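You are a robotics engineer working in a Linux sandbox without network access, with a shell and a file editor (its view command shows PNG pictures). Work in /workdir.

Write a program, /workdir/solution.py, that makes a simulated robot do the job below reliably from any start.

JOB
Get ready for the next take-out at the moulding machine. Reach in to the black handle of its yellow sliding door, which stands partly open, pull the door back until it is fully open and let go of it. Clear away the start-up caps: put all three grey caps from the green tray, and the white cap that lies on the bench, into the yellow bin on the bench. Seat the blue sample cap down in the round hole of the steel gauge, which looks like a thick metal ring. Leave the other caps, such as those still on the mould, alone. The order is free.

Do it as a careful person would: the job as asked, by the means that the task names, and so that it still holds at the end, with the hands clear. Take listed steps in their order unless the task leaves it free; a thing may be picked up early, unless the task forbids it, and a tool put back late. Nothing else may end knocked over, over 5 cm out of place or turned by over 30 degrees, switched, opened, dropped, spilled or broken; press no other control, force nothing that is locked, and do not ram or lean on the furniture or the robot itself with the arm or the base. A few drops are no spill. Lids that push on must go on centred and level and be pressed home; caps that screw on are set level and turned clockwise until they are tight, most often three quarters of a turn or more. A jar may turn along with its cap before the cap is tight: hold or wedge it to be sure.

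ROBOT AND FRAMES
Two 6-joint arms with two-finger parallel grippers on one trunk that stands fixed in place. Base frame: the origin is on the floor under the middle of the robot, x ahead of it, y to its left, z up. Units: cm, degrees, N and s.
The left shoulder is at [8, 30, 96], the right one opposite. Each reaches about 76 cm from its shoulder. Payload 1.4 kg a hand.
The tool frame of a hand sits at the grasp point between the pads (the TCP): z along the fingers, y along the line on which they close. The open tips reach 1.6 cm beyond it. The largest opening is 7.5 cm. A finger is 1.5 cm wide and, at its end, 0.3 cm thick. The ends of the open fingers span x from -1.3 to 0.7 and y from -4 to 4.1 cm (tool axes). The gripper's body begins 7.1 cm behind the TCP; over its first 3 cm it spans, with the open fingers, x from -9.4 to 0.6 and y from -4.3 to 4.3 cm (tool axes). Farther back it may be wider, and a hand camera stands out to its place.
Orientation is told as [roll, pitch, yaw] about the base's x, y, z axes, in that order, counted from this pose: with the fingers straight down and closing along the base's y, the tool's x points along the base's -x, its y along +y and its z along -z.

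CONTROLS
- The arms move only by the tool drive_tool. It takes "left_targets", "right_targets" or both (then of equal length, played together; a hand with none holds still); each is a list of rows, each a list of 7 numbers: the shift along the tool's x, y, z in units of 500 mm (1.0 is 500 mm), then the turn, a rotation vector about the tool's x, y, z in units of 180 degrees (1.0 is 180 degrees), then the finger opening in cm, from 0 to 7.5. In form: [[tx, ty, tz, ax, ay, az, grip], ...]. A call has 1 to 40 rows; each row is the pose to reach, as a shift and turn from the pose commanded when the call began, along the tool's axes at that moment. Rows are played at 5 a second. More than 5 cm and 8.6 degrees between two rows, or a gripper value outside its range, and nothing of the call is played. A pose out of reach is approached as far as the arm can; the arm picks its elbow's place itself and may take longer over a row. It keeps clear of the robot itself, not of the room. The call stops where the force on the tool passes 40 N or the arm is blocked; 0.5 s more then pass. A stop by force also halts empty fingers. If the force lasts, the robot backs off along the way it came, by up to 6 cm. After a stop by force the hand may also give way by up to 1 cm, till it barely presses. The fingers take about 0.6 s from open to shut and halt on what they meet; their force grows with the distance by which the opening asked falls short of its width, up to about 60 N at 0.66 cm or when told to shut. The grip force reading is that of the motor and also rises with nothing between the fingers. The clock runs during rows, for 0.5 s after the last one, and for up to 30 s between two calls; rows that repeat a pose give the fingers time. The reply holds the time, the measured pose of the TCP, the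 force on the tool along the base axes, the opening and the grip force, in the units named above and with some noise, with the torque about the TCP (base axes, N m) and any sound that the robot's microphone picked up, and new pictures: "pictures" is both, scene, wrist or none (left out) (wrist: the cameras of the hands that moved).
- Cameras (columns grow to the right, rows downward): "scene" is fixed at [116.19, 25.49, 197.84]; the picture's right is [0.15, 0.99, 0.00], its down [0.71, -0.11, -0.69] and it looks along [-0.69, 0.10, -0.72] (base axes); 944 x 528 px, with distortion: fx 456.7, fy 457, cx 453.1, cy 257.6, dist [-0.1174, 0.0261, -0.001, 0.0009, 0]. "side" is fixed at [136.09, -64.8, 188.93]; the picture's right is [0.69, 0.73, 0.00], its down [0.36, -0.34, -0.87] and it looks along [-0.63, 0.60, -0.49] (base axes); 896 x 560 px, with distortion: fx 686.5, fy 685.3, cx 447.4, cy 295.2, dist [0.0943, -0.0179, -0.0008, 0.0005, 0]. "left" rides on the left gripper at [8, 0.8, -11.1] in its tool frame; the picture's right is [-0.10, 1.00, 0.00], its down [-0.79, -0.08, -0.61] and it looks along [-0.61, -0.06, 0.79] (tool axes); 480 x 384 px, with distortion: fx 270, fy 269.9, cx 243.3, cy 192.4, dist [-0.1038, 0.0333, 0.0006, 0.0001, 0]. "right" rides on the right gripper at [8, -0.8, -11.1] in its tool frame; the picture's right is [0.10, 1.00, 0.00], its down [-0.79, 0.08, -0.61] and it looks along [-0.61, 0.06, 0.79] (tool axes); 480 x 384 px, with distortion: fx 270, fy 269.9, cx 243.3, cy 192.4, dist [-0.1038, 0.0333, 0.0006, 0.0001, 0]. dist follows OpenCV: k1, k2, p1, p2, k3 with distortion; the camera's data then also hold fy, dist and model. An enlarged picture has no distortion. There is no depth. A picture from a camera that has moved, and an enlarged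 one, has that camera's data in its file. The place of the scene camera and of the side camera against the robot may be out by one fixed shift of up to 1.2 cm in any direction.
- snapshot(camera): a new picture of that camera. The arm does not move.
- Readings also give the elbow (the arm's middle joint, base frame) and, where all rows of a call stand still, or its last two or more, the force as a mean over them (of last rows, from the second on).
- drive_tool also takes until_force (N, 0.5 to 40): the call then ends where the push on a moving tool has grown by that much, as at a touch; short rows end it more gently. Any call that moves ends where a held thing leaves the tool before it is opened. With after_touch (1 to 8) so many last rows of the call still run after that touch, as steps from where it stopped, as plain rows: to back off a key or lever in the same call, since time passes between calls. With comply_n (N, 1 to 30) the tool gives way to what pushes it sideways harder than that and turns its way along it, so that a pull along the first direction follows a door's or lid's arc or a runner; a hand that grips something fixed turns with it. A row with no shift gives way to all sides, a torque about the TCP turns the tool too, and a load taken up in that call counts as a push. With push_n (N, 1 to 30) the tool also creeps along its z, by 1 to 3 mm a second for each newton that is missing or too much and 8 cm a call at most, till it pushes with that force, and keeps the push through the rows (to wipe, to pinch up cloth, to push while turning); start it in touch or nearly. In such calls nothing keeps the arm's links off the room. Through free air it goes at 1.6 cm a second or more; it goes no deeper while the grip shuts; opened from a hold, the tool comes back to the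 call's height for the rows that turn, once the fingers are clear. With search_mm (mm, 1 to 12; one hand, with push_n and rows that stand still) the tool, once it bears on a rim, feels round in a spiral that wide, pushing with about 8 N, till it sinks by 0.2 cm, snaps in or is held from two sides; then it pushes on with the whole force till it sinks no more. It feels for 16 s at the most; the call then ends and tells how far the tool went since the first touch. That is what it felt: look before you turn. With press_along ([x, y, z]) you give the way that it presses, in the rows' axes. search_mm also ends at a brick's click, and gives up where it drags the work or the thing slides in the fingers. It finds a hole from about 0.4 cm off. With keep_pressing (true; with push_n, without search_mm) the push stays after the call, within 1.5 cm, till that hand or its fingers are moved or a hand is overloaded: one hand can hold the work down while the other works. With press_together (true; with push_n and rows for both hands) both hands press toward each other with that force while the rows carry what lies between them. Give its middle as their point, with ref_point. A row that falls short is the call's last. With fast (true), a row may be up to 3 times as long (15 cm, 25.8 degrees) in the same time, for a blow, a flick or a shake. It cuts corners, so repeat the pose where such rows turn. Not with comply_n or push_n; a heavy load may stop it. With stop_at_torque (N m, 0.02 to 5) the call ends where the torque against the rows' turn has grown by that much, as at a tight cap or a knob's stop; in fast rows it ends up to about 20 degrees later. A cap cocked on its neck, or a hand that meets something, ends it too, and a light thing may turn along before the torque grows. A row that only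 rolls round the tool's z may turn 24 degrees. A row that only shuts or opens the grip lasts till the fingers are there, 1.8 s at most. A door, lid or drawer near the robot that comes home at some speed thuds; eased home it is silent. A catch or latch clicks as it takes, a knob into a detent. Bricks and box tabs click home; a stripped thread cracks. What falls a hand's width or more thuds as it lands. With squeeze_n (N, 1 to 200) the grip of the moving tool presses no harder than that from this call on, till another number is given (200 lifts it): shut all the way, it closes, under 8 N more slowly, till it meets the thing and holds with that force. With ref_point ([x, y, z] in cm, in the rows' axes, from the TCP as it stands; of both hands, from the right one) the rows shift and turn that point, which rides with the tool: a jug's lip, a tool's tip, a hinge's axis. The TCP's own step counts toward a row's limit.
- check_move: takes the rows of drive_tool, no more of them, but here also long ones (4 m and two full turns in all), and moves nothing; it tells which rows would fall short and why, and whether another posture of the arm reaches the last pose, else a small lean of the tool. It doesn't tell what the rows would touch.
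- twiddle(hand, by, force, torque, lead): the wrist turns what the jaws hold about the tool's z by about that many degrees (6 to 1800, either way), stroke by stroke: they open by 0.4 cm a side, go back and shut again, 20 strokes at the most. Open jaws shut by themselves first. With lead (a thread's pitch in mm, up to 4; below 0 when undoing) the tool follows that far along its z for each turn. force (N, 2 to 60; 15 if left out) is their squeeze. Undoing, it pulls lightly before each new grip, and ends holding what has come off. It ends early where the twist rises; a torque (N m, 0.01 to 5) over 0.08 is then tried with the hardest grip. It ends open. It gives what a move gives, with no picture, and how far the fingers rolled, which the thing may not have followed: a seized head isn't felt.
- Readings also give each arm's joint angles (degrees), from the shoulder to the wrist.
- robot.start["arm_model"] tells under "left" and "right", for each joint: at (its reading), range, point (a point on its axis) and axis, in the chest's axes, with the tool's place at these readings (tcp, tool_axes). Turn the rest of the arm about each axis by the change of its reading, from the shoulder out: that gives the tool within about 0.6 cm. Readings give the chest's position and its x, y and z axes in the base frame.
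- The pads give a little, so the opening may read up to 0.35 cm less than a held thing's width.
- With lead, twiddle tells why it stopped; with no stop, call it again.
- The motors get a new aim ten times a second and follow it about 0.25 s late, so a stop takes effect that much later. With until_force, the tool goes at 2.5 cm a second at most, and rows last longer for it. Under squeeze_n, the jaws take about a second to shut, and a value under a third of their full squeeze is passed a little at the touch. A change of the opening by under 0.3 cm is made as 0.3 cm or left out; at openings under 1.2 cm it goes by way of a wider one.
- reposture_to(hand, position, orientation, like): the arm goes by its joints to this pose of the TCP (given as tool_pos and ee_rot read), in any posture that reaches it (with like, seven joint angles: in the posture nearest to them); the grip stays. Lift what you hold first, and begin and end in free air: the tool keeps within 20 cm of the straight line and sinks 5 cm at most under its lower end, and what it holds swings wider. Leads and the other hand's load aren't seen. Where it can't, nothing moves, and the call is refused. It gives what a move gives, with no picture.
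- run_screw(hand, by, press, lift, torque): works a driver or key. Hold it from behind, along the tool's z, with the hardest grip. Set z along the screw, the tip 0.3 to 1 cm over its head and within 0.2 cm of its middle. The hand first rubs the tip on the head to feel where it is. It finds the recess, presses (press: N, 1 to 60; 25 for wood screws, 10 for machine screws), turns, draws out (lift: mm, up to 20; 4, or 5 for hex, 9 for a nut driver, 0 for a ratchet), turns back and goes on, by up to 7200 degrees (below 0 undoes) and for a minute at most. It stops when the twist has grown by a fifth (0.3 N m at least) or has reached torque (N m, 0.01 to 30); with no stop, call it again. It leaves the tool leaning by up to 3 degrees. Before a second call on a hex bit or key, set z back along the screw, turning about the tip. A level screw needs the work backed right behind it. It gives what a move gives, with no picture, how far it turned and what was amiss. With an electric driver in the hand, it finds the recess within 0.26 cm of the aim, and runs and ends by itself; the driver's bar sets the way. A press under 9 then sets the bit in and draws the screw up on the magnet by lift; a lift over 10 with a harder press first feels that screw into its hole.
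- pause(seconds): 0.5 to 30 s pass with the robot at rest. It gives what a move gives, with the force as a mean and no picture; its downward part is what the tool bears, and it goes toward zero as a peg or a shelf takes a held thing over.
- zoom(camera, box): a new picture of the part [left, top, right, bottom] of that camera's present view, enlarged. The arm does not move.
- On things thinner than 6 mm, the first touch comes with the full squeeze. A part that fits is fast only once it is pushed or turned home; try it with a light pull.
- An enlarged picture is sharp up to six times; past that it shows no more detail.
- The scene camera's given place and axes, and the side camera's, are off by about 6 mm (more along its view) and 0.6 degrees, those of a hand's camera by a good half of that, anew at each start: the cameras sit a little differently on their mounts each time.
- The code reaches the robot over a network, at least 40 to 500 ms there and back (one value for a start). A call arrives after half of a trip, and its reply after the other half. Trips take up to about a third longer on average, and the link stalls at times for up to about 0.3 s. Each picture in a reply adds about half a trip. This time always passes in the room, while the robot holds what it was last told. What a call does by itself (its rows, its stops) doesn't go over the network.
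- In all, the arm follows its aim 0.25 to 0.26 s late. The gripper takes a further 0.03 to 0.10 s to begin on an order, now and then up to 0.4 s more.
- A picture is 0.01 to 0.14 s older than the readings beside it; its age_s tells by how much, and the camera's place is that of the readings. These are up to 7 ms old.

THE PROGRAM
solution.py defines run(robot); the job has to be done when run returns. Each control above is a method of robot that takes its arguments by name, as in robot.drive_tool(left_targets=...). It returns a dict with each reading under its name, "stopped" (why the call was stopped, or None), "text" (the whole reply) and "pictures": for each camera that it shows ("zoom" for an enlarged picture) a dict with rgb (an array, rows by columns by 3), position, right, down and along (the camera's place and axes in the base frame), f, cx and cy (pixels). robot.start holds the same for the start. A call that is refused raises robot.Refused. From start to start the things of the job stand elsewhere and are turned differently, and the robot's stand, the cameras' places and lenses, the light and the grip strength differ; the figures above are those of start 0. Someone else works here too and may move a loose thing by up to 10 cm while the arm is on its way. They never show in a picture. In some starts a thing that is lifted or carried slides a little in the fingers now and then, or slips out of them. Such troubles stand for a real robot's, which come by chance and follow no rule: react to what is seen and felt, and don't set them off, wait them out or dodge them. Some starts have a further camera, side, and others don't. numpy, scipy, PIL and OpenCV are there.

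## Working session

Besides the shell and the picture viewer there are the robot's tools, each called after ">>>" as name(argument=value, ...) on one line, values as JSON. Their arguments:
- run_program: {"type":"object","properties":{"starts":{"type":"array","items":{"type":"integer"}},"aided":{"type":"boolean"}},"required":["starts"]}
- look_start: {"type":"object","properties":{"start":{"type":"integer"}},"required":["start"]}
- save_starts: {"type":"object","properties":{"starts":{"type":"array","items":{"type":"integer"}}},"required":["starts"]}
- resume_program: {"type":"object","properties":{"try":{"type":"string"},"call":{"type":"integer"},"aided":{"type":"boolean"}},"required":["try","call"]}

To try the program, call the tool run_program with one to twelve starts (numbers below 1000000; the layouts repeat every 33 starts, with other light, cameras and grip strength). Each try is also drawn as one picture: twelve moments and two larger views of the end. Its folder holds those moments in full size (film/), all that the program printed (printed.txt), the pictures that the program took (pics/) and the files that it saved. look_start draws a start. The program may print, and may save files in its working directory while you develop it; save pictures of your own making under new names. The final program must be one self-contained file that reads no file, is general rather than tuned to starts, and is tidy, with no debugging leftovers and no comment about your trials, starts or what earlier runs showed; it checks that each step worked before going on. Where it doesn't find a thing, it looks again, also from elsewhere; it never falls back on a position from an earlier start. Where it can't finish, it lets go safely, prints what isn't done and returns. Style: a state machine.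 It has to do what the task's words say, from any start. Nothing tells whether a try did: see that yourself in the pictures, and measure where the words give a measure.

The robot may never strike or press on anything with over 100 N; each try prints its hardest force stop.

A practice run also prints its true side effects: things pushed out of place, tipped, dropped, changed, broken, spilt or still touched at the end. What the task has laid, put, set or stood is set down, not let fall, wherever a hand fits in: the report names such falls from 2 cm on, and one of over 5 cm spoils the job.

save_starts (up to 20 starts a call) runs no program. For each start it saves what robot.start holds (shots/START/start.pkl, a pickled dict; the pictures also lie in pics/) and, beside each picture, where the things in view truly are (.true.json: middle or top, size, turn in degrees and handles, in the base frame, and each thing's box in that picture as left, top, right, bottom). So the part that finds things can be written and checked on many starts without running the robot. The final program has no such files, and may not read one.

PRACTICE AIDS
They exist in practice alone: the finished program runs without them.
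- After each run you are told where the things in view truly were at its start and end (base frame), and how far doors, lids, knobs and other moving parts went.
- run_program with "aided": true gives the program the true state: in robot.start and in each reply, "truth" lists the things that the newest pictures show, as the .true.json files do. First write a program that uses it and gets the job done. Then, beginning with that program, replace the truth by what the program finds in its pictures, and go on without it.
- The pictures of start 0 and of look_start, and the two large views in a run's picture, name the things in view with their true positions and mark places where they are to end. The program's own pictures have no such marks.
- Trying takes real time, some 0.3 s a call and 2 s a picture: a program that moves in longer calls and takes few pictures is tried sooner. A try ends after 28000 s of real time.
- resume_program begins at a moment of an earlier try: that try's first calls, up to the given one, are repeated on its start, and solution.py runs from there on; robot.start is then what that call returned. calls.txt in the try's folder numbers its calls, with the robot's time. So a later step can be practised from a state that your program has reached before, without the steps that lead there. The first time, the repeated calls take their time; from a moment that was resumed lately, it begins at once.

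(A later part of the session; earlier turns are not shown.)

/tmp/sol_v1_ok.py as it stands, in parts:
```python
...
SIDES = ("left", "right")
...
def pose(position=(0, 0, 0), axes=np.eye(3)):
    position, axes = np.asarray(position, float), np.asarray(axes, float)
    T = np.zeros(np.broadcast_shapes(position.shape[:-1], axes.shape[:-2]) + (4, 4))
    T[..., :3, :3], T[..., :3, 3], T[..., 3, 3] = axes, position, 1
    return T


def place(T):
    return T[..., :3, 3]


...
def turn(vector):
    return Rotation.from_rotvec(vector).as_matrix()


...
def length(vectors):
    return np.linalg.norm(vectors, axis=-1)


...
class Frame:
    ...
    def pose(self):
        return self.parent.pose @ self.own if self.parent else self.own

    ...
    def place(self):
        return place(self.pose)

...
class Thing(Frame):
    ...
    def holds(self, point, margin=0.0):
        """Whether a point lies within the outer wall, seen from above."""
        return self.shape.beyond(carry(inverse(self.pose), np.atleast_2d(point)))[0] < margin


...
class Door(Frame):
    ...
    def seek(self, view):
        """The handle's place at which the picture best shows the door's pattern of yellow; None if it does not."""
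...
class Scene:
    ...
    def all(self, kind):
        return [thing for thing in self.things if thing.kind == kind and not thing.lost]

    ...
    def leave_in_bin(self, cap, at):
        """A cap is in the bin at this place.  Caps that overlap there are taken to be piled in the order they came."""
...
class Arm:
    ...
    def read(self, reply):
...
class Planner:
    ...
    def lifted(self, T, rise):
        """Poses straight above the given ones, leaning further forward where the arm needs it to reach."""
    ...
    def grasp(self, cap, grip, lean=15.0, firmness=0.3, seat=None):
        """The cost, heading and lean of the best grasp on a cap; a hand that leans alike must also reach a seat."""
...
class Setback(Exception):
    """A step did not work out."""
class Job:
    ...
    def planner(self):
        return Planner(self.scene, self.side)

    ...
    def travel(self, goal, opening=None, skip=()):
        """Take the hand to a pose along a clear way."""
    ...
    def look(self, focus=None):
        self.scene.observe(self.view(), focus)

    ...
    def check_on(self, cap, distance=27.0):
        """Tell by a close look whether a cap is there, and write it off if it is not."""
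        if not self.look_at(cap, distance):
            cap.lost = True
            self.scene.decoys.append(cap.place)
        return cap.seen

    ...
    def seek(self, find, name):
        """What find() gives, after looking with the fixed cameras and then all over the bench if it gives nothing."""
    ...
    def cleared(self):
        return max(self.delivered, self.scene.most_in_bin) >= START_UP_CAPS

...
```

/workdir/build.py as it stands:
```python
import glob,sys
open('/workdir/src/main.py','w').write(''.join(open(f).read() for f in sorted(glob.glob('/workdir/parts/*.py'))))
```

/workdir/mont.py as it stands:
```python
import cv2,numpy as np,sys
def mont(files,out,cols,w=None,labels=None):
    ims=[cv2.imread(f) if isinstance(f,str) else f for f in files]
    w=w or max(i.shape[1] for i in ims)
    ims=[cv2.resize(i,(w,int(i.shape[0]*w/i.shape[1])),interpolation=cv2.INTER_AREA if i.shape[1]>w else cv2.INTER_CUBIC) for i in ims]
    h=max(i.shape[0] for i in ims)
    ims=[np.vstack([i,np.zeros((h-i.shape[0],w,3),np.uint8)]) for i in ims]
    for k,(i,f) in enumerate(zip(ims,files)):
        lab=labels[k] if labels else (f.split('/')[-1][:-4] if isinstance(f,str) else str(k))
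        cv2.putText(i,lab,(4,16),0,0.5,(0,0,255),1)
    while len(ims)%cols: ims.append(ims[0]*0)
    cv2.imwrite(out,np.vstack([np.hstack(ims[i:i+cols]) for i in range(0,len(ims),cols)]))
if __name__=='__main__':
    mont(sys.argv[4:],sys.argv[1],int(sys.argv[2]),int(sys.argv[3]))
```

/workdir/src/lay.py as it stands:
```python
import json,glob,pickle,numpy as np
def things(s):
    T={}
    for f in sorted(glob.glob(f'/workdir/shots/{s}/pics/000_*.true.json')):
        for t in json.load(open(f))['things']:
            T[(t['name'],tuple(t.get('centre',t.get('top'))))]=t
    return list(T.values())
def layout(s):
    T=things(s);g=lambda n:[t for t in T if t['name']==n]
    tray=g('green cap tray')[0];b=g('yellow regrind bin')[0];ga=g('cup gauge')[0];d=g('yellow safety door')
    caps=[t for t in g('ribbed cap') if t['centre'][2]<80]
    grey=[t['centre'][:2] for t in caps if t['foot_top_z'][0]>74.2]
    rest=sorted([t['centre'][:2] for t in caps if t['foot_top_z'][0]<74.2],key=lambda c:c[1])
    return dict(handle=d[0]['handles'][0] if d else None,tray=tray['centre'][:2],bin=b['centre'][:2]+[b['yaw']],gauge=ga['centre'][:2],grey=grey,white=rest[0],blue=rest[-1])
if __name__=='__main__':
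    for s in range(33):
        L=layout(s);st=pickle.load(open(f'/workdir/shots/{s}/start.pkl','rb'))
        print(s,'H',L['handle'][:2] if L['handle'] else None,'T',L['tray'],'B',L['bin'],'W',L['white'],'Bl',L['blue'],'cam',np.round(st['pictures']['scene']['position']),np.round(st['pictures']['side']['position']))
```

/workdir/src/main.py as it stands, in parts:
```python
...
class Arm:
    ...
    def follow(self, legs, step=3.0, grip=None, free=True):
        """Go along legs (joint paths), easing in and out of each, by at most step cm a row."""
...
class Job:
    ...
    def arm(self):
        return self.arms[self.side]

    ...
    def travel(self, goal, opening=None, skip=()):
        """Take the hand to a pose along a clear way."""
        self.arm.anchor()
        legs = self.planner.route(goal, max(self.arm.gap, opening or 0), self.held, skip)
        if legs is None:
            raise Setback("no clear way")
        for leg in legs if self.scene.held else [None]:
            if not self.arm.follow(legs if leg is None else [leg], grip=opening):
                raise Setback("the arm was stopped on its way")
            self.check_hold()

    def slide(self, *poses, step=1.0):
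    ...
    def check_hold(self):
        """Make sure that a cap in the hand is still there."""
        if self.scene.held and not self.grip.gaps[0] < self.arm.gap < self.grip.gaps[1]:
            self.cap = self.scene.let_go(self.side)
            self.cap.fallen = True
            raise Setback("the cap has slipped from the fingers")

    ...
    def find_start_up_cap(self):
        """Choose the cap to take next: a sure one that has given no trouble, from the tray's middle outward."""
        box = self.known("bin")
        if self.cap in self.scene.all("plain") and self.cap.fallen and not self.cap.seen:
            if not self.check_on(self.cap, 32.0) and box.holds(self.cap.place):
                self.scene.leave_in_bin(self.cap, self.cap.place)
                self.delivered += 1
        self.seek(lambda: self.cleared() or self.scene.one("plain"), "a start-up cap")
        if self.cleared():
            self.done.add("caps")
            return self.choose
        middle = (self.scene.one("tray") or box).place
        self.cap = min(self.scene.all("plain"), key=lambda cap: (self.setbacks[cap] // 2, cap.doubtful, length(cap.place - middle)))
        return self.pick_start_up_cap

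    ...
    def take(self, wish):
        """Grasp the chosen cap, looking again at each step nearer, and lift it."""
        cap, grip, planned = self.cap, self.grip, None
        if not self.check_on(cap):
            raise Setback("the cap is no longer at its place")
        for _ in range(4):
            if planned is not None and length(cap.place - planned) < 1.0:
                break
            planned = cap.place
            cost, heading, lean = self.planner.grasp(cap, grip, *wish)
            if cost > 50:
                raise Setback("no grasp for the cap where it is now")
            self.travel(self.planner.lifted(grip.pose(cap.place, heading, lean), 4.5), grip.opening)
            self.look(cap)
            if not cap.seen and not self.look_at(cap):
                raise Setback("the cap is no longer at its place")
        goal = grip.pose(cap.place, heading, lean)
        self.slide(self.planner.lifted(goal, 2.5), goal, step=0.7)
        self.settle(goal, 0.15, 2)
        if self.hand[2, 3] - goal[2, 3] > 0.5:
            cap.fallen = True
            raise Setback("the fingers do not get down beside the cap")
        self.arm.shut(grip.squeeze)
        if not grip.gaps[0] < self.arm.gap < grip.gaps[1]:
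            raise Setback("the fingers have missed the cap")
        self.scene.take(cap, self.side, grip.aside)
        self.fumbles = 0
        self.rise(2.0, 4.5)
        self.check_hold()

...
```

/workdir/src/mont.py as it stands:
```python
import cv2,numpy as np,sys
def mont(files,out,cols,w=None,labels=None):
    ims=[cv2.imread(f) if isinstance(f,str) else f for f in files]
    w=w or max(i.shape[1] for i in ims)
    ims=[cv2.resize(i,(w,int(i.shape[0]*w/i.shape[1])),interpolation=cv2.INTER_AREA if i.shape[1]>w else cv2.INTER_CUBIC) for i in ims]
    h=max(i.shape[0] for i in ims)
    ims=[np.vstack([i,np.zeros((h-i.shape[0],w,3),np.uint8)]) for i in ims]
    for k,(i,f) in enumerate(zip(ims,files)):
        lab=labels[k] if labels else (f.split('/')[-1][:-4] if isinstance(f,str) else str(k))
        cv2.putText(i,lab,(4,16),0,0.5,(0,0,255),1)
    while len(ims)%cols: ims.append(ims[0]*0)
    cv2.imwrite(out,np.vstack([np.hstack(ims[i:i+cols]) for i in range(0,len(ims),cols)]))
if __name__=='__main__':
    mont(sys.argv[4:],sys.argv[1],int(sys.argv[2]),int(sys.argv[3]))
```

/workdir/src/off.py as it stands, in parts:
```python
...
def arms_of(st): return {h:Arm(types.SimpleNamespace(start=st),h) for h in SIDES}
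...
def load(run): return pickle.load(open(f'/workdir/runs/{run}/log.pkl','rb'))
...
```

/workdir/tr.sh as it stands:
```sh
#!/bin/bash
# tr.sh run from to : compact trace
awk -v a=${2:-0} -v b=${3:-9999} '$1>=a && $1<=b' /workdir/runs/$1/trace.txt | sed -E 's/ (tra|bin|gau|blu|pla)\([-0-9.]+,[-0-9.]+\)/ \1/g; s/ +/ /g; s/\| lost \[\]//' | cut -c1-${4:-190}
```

```bash
cd /workdir; ./tr.sh 024_start77 12 84 150; echo; ./tr.sh 024_start73 12 18 150;  ./tr.sh 024_start73 64 112 150
```

```text
 12 36 deliver left
 13 42 SETBACK the cap has slipped from the fingers [49.11 3.72 95.17] gap 0.0
 13 42 recover left
 15 44 find_start_up_cap left
 15 44 pick_start_up_cap left
 18 67 look tra bin gau pla pla pla  inbin 0
 20 71 look tra bin gau pla pla | lost ['plain'] inbin 0
 20 71 SETBACK the cap is no longer at its place [48. 1.25 90.65] gap 7.51
 20 71 recover right
 21 73 find_start_up_cap right
 21 73 pick_start_up_cap right
 24 86 look tra bin gau pla pla pla*(42.3,25.4)err(0.09,-0.21) | lost ['plain'] inbin 0
 26 90 look tra bin gau pla pla pla*(42.3,25.4)err(0.05,-0.24) | lost ['plain'] inbin 0
 29 99 deliver left
 30 104 SETBACK the cap has slipped from the fingers [49.08 3.7 95.69] gap 0.0
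 30 104 recover left
 32 106 find_start_up_cap left
 32 106 pick_start_up_cap left
 34 111 look tra bin gau pla*(41.9,31.9)err(-0.05,-0.15) pla  inbin 0
 36 116 look tra bin gau pla*(42.0,31.8)err(0.04,-0.27) pla  inbin 0
 39 124 deliver left
 41 130 look bin*(56.0,0.7)err(-0.14,0.01) pla  inbin 0 held True [-0.05 2.67 1.47] tilt 9
 43 136 look bin*(55.8,0.4)err(-0.25,-0.28)  inbin 0 held True [-0.04 2.67 1.44] tilt 14
 44 141 release left [49.31 -3.14 78.75] [-2, 13, -12] gap 0.31 cap z 76.82 tilt 10
 47 146 look bin  inbin 0
 47 146 find_start_up_cap left
 47 146 pick_start_up_cap left
 50 171 look tra bin gau pla  inbin 0
 52 175 look tra bin gau pla pla*(41.1,14.3)err(0.27,1.64)  inbin 1
 52 175 SETBACK no grasp for the cap where it is now [47.82 0.67 90.48] gap 7.51
 52 175 recover right
 53 178 find_start_up_cap right
 53 178 pick_start_up_cap right
 56 192 look tra pla*(36.8,8.8)err(0.12,-0.05) pla | lost ['plain'] inbin 1
 58 196 look tra bin pla*(36.8,8.8)err(0.10,-0.04) pla | lost ['plain'] inbin 1
 61 204 deliver left
 65 211 look bin*(56.0,0.8)err(-0.06,0.06) pla | lost ['plain'] inbin 1 held True [-0.08 2.68 1.3 ] tilt 7
 67 217 look tra bin*(56.7,0.8)err(0.60,0.06) pla | lost ['plain'] inbin 1 held True [-0.08 2.69 1.31] tilt 8
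 68 223 release left [53.27 2.39 77.45] [4, 17, -2] gap 0.32 cap z 76.10 tilt 1
 71 228 look tra bin | lost ['plain'] inbin 1
 71 228 find_start_up_cap left
 71 228 pick_start_up_cap left
 73 243 look tra bin pla*(52.9,12.0)err(0.40,0.02) | lost ['plain'] inbin 1
 75 252 look tra bin | lost ['plain'] inbin 1
 77 259 look tra bin pla*(52.8,11.9)err(0.28,-0.14) | lost ['plain'] inbin 1
 80 275 SETBACK the fingers do not get down beside the cap [55.73 9.13 84.33] gap 7.43
 80 275 recover left
 82 283 find_start_up_cap left
 82 283 pick_start_up_cap left
 84 300 look tra pla*(52.5,12.0)err(-0.04,-0.00) | lost ['bin', 'plain'] inbin 1

 12 36 deliver left
 13 42 SETBACK the cap has slipped from the fingers [50.91 8.34 95.5 ] gap 0.0
 13 42 recover left
 15 45 find_start_up_cap left
 15 45 pick_start_up_cap left
 17 50 look tra bin gau pla*(41.7,36.2)err(-0.26,-0.02) pla  inbin 0
 64 179 release left [58.72 8.72 77.43] [-70, 19, 4] gap 0.3 cap z 76.30 tilt 7
 67 185 look bin  inbin 2
 67 185 find_start_up_cap left
 67 185 pick_start_up_cap left
 69 194 look tra bin pla*(51.1,11.4)err(-4.99,-1.23)  inbin 2
 71 199 look bin  inbin 2
 73 202 look tra bin pla*(51.3,11.5)err(-4.85,-1.13)  inbin 2
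 76 217 SETBACK the fingers do not get down beside the cap [51.24 9.13 84.92] gap 2.19
 76 217 recover left
 78 223 find_start_up_cap left
 78 223 pick_start_up_cap left
 80 228 look tra bin pla*(51.0,11.2)err(-5.80,-0.68)  inbin 2
 82 233 look bin  inbin 2
 84 237 look tra bin pla*(51.1,11.3)err(-5.47,-0.68)  inbin 2
 87 252 SETBACK the fingers do not get down beside the cap [50.73 9.48 85.12] gap 2.19
 87 252 recover left
 89 258 find_start_up_cap left
 89 258 pick_start_up_cap left
 91 261 look bin pla*(51.1,11.2)err(-5.94,-0.51)  inbin 2
 91 261 SETBACK no grasp for the cap [49.11 11.1 90.6 ] gap 2.21
 91 261 recover left
 92 264 find_start_up_cap left
 92 264 pick_start_up_cap left
 94 266 look bin pla*(51.1,11.2)err(-5.94,-0.45)  inbin 2
 94 266 SETBACK no grasp for the cap [49.4 10.76 90.68] gap 2.21
 94 266 recover left
 95 269 find_start_up_cap left
 95 269 pick_start_up_cap left
 97 271 look bin pla*(51.0,11.3)err(-5.96,-0.45)  inbin 2
 97 271 SETBACK no grasp for the cap [49.31 10.87 90.6 ] gap 2.21
 97 271 recover left
 98 274 find_start_up_cap left
 98 274 pick_start_up_cap left
100 279 look bin  inbin 2
102 283 look tra bin  inbin 2
104 289 look bin  inbin 2
104 289 SETBACK the cap is no longer at its place [49.18 11.95 90.46] gap 2.21
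104 289 recover left
105 292 find_start_up_cap left
107 296 look tra bin gau blu pla  inbin 2
107 296 pick_start_up_cap left
109 306 look tra pla*(30.0,19.4)err(0.35,-0.04)  inbin 2
111 309 look tra bin pla*(29.9,19.4)err(0.22,-0.00)  inbin 2
```

```bash
cd /workdir; export OMP_NUM_THREADS=1 OPENBLAS_NUM_THREADS=1; python3 - <<'E'
import sys;sys.path.insert(0,'/tmp');from ed import *
cut(J,'        if self.cap in self.scene.all("plain") and self.cap.fallen and not self.cap.seen:','        self.seek(lambda: self.cleared()','''        if self.cap in self.scene.all("plain") and self.cap.fallen and not self.cap.seen and not box.holds(self.cap.place):
            self.check_on(self.cap, 32.0)
        for cap in self.scene.all("plain"):
            if box.holds(cap.place):                # it has slipped from the fingers over the bin
                self.scene.leave_in_bin(cap, cap.place)
                self.delivered += 1
''')
cut(J,'        cap, grip, planned = self.cap, self.grip, None','        goal = grip.pose(cap.place, heading, lean)','''        cap, grip = self.cap, self.grip
        if not self.check_on(cap):
            raise Setback("the cap is no longer at its place")
        for _ in range(4):
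            planned, (cost, heading, lean) = cap.place, self.planner.grasp(cap, grip, *wish)
            if cost > 50:
                raise Setback("no grasp for the cap where it is now")
            above = self.planner.lifted(grip.pose(cap.place, heading, lean), 4.5)
            self.travel(above, grip.opening)
            self.look(cap)
            if not cap.seen:
                if not self.check_on(cap):
                    raise Setback("the cap is no longer at its place")
                self.travel(above)
            if length(cap.place - planned) < 1.0:
                break
        else:
            raise Setback("the cap's place is not sure")
''')
E
cat > /tmp/t4.py <<'E'
# how far does the hand end from the aim after free moves
import sys,glob,os;sys.path.insert(0,'/workdir/src')
from off import *
E=[]
for d in sorted(glob.glob('/workdir/runs/022_*')):
    log=load(os.path.basename(d));arms=arms_of(log[0][2]);aim={h:arms[h].pose for h in SIDES}
    for n,(name,kw,r) in enumerate(log[1:],1):
        if name=='reposture_to': aim[kw['hand']]=arms[kw['hand']].pose
        if 'left_tool_pos' in r:
            for h in SIDES: arms[h].read(r)
        if name=='drive_tool':
            h=next(s for s in SIDES if s+'_targets' in kw);row=np.array(kw[h+'_targets'][-1])
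            aim[h]=arms[h].pose if r['stopped'] else aim[h]@pose(row[:3]*50,turn(row[3:6]*np.pi))
            if n+1<len(log) and log[n+1][0]=='snapshot': E.append((length(place(aim[h]-arms[h].pose)),os.path.basename(d),n))
E.sort();print(len(E),[round(E[int(len(E)*q)][0],2) for q in(.5,.9,.97)],E[-16:])
E
python3 /tmp/t4.py
```

```text
410 [np.float64(0.52), np.float64(1.23), np.float64(1.65)] [(np.float64(1.583629493323622), '022_start62', 63), (np.float64(1.6046066201420353), '022_start58', 71), (np.float64(1.6343031344566785), '022_start44', 86), (np.float64(1.6450991029553976), '022_start40', 82), (np.float64(1.6763641706635042), '022_start62', 72), (np.float64(1.7222869756735508), '022_start62', 78), (np.float64(1.7395223840602445), '022_start62', 131), (np.float64(1.929527361432477), '022_start39', 92), (np.float64(1.9498308512624178), '022_start42', 92), (np.float64(2.0229550794307296), '022_start34', 91), (np.float64(2.0610619019554277), '022_start55', 93), (np.float64(2.256214442210189), '022_start42', 86), (np.float64(2.404296097963378), '022_start62', 127), (np.float64(2.761104963702294), '022_start42', 121), (np.float64(2.7879890532371108), '022_start58', 108), (np.float64(3.571378041051326), '022_start42', 109)]
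```

```bash
cd /workdir; ./tr.sh 024_start76 128 190 150 | cut -c1-130;  ./tr.sh 024_start79 124 160 130
```

```text
129 365 offer_sample left
131 368 look tra gau*(54.0,45.6)err(-0.02,-0.37) | lost ['plain'] inbin 2 held True [0.43 0.02 1.94] tilt 1
132 375 SETBACK the cap has slipped from the fingers [53.88 45.21 83.1 ] gap 0.0
132 375 recover left
135 381 pick_sample left
135 381 press_sample left
137 383 look tra gau | lost ['plain', 'blue'] inbin 2
138 386 check_sample left
139 386 look tra gau*(53.9,45.8)err(-0.12,-0.23) | lost ['plain', 'blue'] inbin 2
141 389 look tra gau*(54.0,45.7)err(0.03,-0.25) | lost ['plain', 'blue'] inbin 2
143 393 look gau*(54.1,45.8)err(-0.08,-0.17) | lost ['plain', 'blue'] inbin 2
145 398 look tra gau*(54.0,45.7)err(0.03,-0.26) | lost ['plain', 'blue'] inbin 2
145 398 SETBACK the cap is not seated [54.49 44.9 83.39] gap 7.44
145 398 recover left
147 404 pick_sample left
149 408 look tra bin gau blu | lost ['plain'] inbin 2
149 408 blue-gauge [-0.22 0.43 0.12] tilt 9.2 true None 28 gauge None F [2.9 1.2 3.9]
149 408 free_sample left
151 415 look tra gau blu*(53.8,45.8)err(-0.20,-0.18) | lost ['plain'] inbin 2
151 415 blue-gauge [-0.18 -0.04 0.62] tilt 6.2 true [0.2 0. 1.3] 28 gauge [54.0, 46.0, 75.0] F [-5.3 -2.1 -2.2]
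151 415 SETBACK no grasp for the cap [51.51 44.32 90.6 ] gap 7.44
151 415 recover left
152 417 pick_sample left
152 417 press_sample left
154 420 look tra gau | lost ['plain', 'blue'] inbin 2
155 424 check_sample left
156 424 look tra gau*(53.9,45.8)err(-0.08,-0.22) | lost ['plain', 'blue'] inbin 2
158 426 look tra gau*(54.0,45.8)err(0.03,-0.23) | lost ['plain', 'blue'] inbin 2
160 430 look gau*(54.1,45.9)err(0.09,-0.11) | lost ['plain', 'blue'] inbin 2
162 435 look tra gau*(54.0,45.7)err(0.01,-0.27) | lost ['plain', 'blue'] inbin 2
162 435 SETBACK the cap is not seated [54.49 44.84 83.47] gap 7.5
162 435 recover left
164 440 pick_sample left
166 445 look tra bin gau blu | lost ['plain'] inbin 2
166 445 blue-gauge [-0.24 0.4 0.15] tilt 9.9 true None 28 gauge None F [0.7 0.8 0.6]
166 445 free_sample left
168 451 look tra gau blu*(53.7,45.7)err(-0.35,-0.28) | lost ['plain'] inbin 2
168 451 blue-gauge [-0.33 -0.08 0.88] tilt 4.3 true [0.2 0. 1.3] 28 gauge [54.0, 46.0, 75.0] F [-6.5 -2.5 -1.2]
168 451 SETBACK no grasp for the cap [51.63 44.32 90.56] gap 7.5
168 451 recover left
169 454 pick_sample left
169 454 press_sample left
171 456 look tra gau | lost ['plain', 'blue'] inbin 2
172 459 check_sample left
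173 459 look tra gau*(53.9,45.8)err(-0.13,-0.21) | lost ['plain', 'blue'] inbin 2
175 462 look tra gau*(54.0,45.8)err(0.02,-0.22) | lost ['plain', 'blue'] inbin 2
177 466 look gau*(54.1,45.9)err(-0.09,-0.12) | lost ['plain', 'blue'] inbin 2
179 471 look tra gau*(54.0,45.7)err(0.00,-0.26) | lost ['plain', 'blue'] inbin 2
179 471 SETBACK the cap is not seated [54.48 44.73 83.56] gap 7.48
179 471 recover left
181 476 pick_sample left
183 480 look tra bin gau blu | lost ['plain'] inbin 2
183 480 blue-gauge [-0.21 0.43 0.12] tilt 8.6 true None 28 gauge None F [ 3.1 -0.2 5. ]
183 480 free_sample left
185 487 look tra gau blu*(53.8,45.8)err(-0.18,-0.17) | lost ['plain'] inbin 2
185 487 blue-gauge [-0.15 -0.05 0.64] tilt 6.9 true [0.2 0. 1.3] 28 gauge [54.0, 46.0, 75.0] F [-12. -4.7 -3.1]
185 487 SETBACK no grasp for the cap [51.88 44.57 89.9 ] gap 7.48
185 487 recover left
186 490 pick_sample left
186 490 press_sample left
188 492 look tra gau | lost ['plain', 'blue'] inbin 2
189 495 check_sample left
190 495 look tra gau*(53.9,45.8)err(-0.14,-0.22) | lost ['plain', 'blue'] inbin 2
124 388 look gau*(49.1,35.8)err(0.15,-0.04)  inbin 4 held True [ 0.44 -0.01 0.88] tilt 21
124 388 blue-gauge [-0.3 0.04 3.45] tilt 21.0 true [-0.4 0.1 3.4] 21 gauge [49.3, 35.7, 75.0] F [ 3.8 1.1 -0.3]
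128 399 look gau*(49.5,35.8)err(-0.06,0.24)  inbin 4 held True [ 0.4 -0. 0.89] tilt 4
128 399 blue-gauge [ 1.38 -0.16 1.72] tilt 3.7 true [ 1.4 -0.2 1.8] 4 gauge [49.6, 35.6, 75.0] F [ 0.8 -2.3 7. ]
128 399 SETBACK the cap does not go into the hole [50.7 36.32 78.07] gap 6.12
128 399 recover left
130 408 offer_sample left
132 413 look tra gau*(49.6,35.6)err(-0.02,0.03)  inbin 4 held True [0.44 0.03 0.81] tilt 27
134 418 look tra gau*(49.5,35.7)err(-0.13,0.10)  inbin 4 held True [0.45 0.03 0.82] tilt 18
134 418 blue-gauge [0.12 0.07 5.95] tilt 17.6 true [0.1 0.1 5.8] 17 gauge [49.6, 35.6, 75.0] F [-3. -1.5 1.6]
134 418 insert_sample left
136 422 look gau*(49.3,35.6)err(-0.26,0.04)  inbin 4 held True [0.46 0.03 0.81] tilt 18
136 422 blue-gauge [-0.16 0.25 3.36] tilt 18.3 true [-0.1 0.3 3.2] 17 gauge [49.6, 35.6, 75.0] F [-0.1 0.2 1.8]
139 433 look tra gau*(50.0,35.4)err(-0.16,0.10)  inbin 4 held True [0.47 0.04 0.78] tilt 4
139 433 blue-gauge [ 0.89 -0.92 1.92] tilt 4.1 true [ 0.9 -0.9 1.8] 5 gauge [50.2, 35.3, 75.0] F [ 4.2 -1.3 6.8]
139 433 SETBACK the cap does not go into the hole [51.07 35.15 78.16] gap 6.12
139 433 recover left
141 441 set_aside left
141 441 SETBACK no place to stand the cap [51.07 34.94 89. ] gap 6.12
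141 441 recover left
142 443 set_aside left
142 443 SETBACK no place to stand the cap [51.08 34.89 88.93] gap 6.12
142 443 recover left
143 445 set_aside left
143 445 SETBACK no place to stand the cap [51.09 34.87 88.95] gap 6.12
143 445 recover left
144 446 set_aside left
144 446 SETBACK no place to stand the cap [51.09 34.84 88.96] gap 6.12
144 446 recover left
145 448 lower_cap left
146 452 release left [51.22 34.84 78.35] [57, -14, -26] gap 6.12 cap z 77.77 tilt 5
147 454 recover left
149 460 pick_sample left
149 460 free_sample left
151 464 look tra gau blu*(51.5,34.2)err(-0.11,-0.01)  inbin 4
151 464 blue-gauge [ 1.4 -1.15 1.61] tilt 3.0 true [ 1.5 -1.1 1.6] 0 gauge [50.1, 35.3, 75.0] F [-0.1 0.5 -1.5]
151 464 SETBACK no grasp for the cap [50.93 33.74 90.42] gap 7.22
151 464 recover left
152 467 pick_sample left
154 469 look tra gau blu*(51.5,34.2)err(-0.12,-0.03)  inbin 4
154 469 blue-gauge [ 1.38 -1.16 1.64] tilt 2.9 true [ 1.5 -1.1 1.6] 0 gauge [50.1, 35.3, 75.0] F [5.9 0.3 0.9]
156 474 look tra gau blu*(51.5,34.2)err(-0.11,-0.00)  inbin 4
156 474 blue-gauge [ 1.4 -1.15 1.61] tilt 1.7 true [ 1.5 -1.1 1.6] 0 gauge [50.1, 35.3, 75.0] F [ 0.7 -0.5 0.9]
159 483 offer_sample left
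```

```bash
cd /workdir; export OMP_NUM_THREADS=1 OPENBLAS_NUM_THREADS=1; python3 - <<'E'
import sys;sys.path.insert(0,'/tmp');from ed import *
sub(J,'''            if not self.arm.follow(legs if leg is None else [leg], grip=opening):
                raise Setback("the arm was stopped on its way")
            self.check_hold()
''','''            free = self.arm.follow(legs if leg is None else [leg], grip=opening)
            self.check_hold()
            if not free:
                raise Setback("the arm was stopped on its way")
        if length(place(goal - self.hand)) > 3.0:
            raise Setback("the hand is held back")
''')
sub(J,'''        for leg in legs if self.scene.held else [None]:
            free = self.arm.follow(legs if leg is None else [leg], grip=opening)
''','''        for part in [[leg] for leg in legs] if self.scene.held else [legs]:
            free = self.arm.follow(part, grip=opening)
''')
E
python3 build.py; cp src/main.py solution.py; python3 -c "import solution"; rm -rf __pycache__
```

```text
(no output)
```

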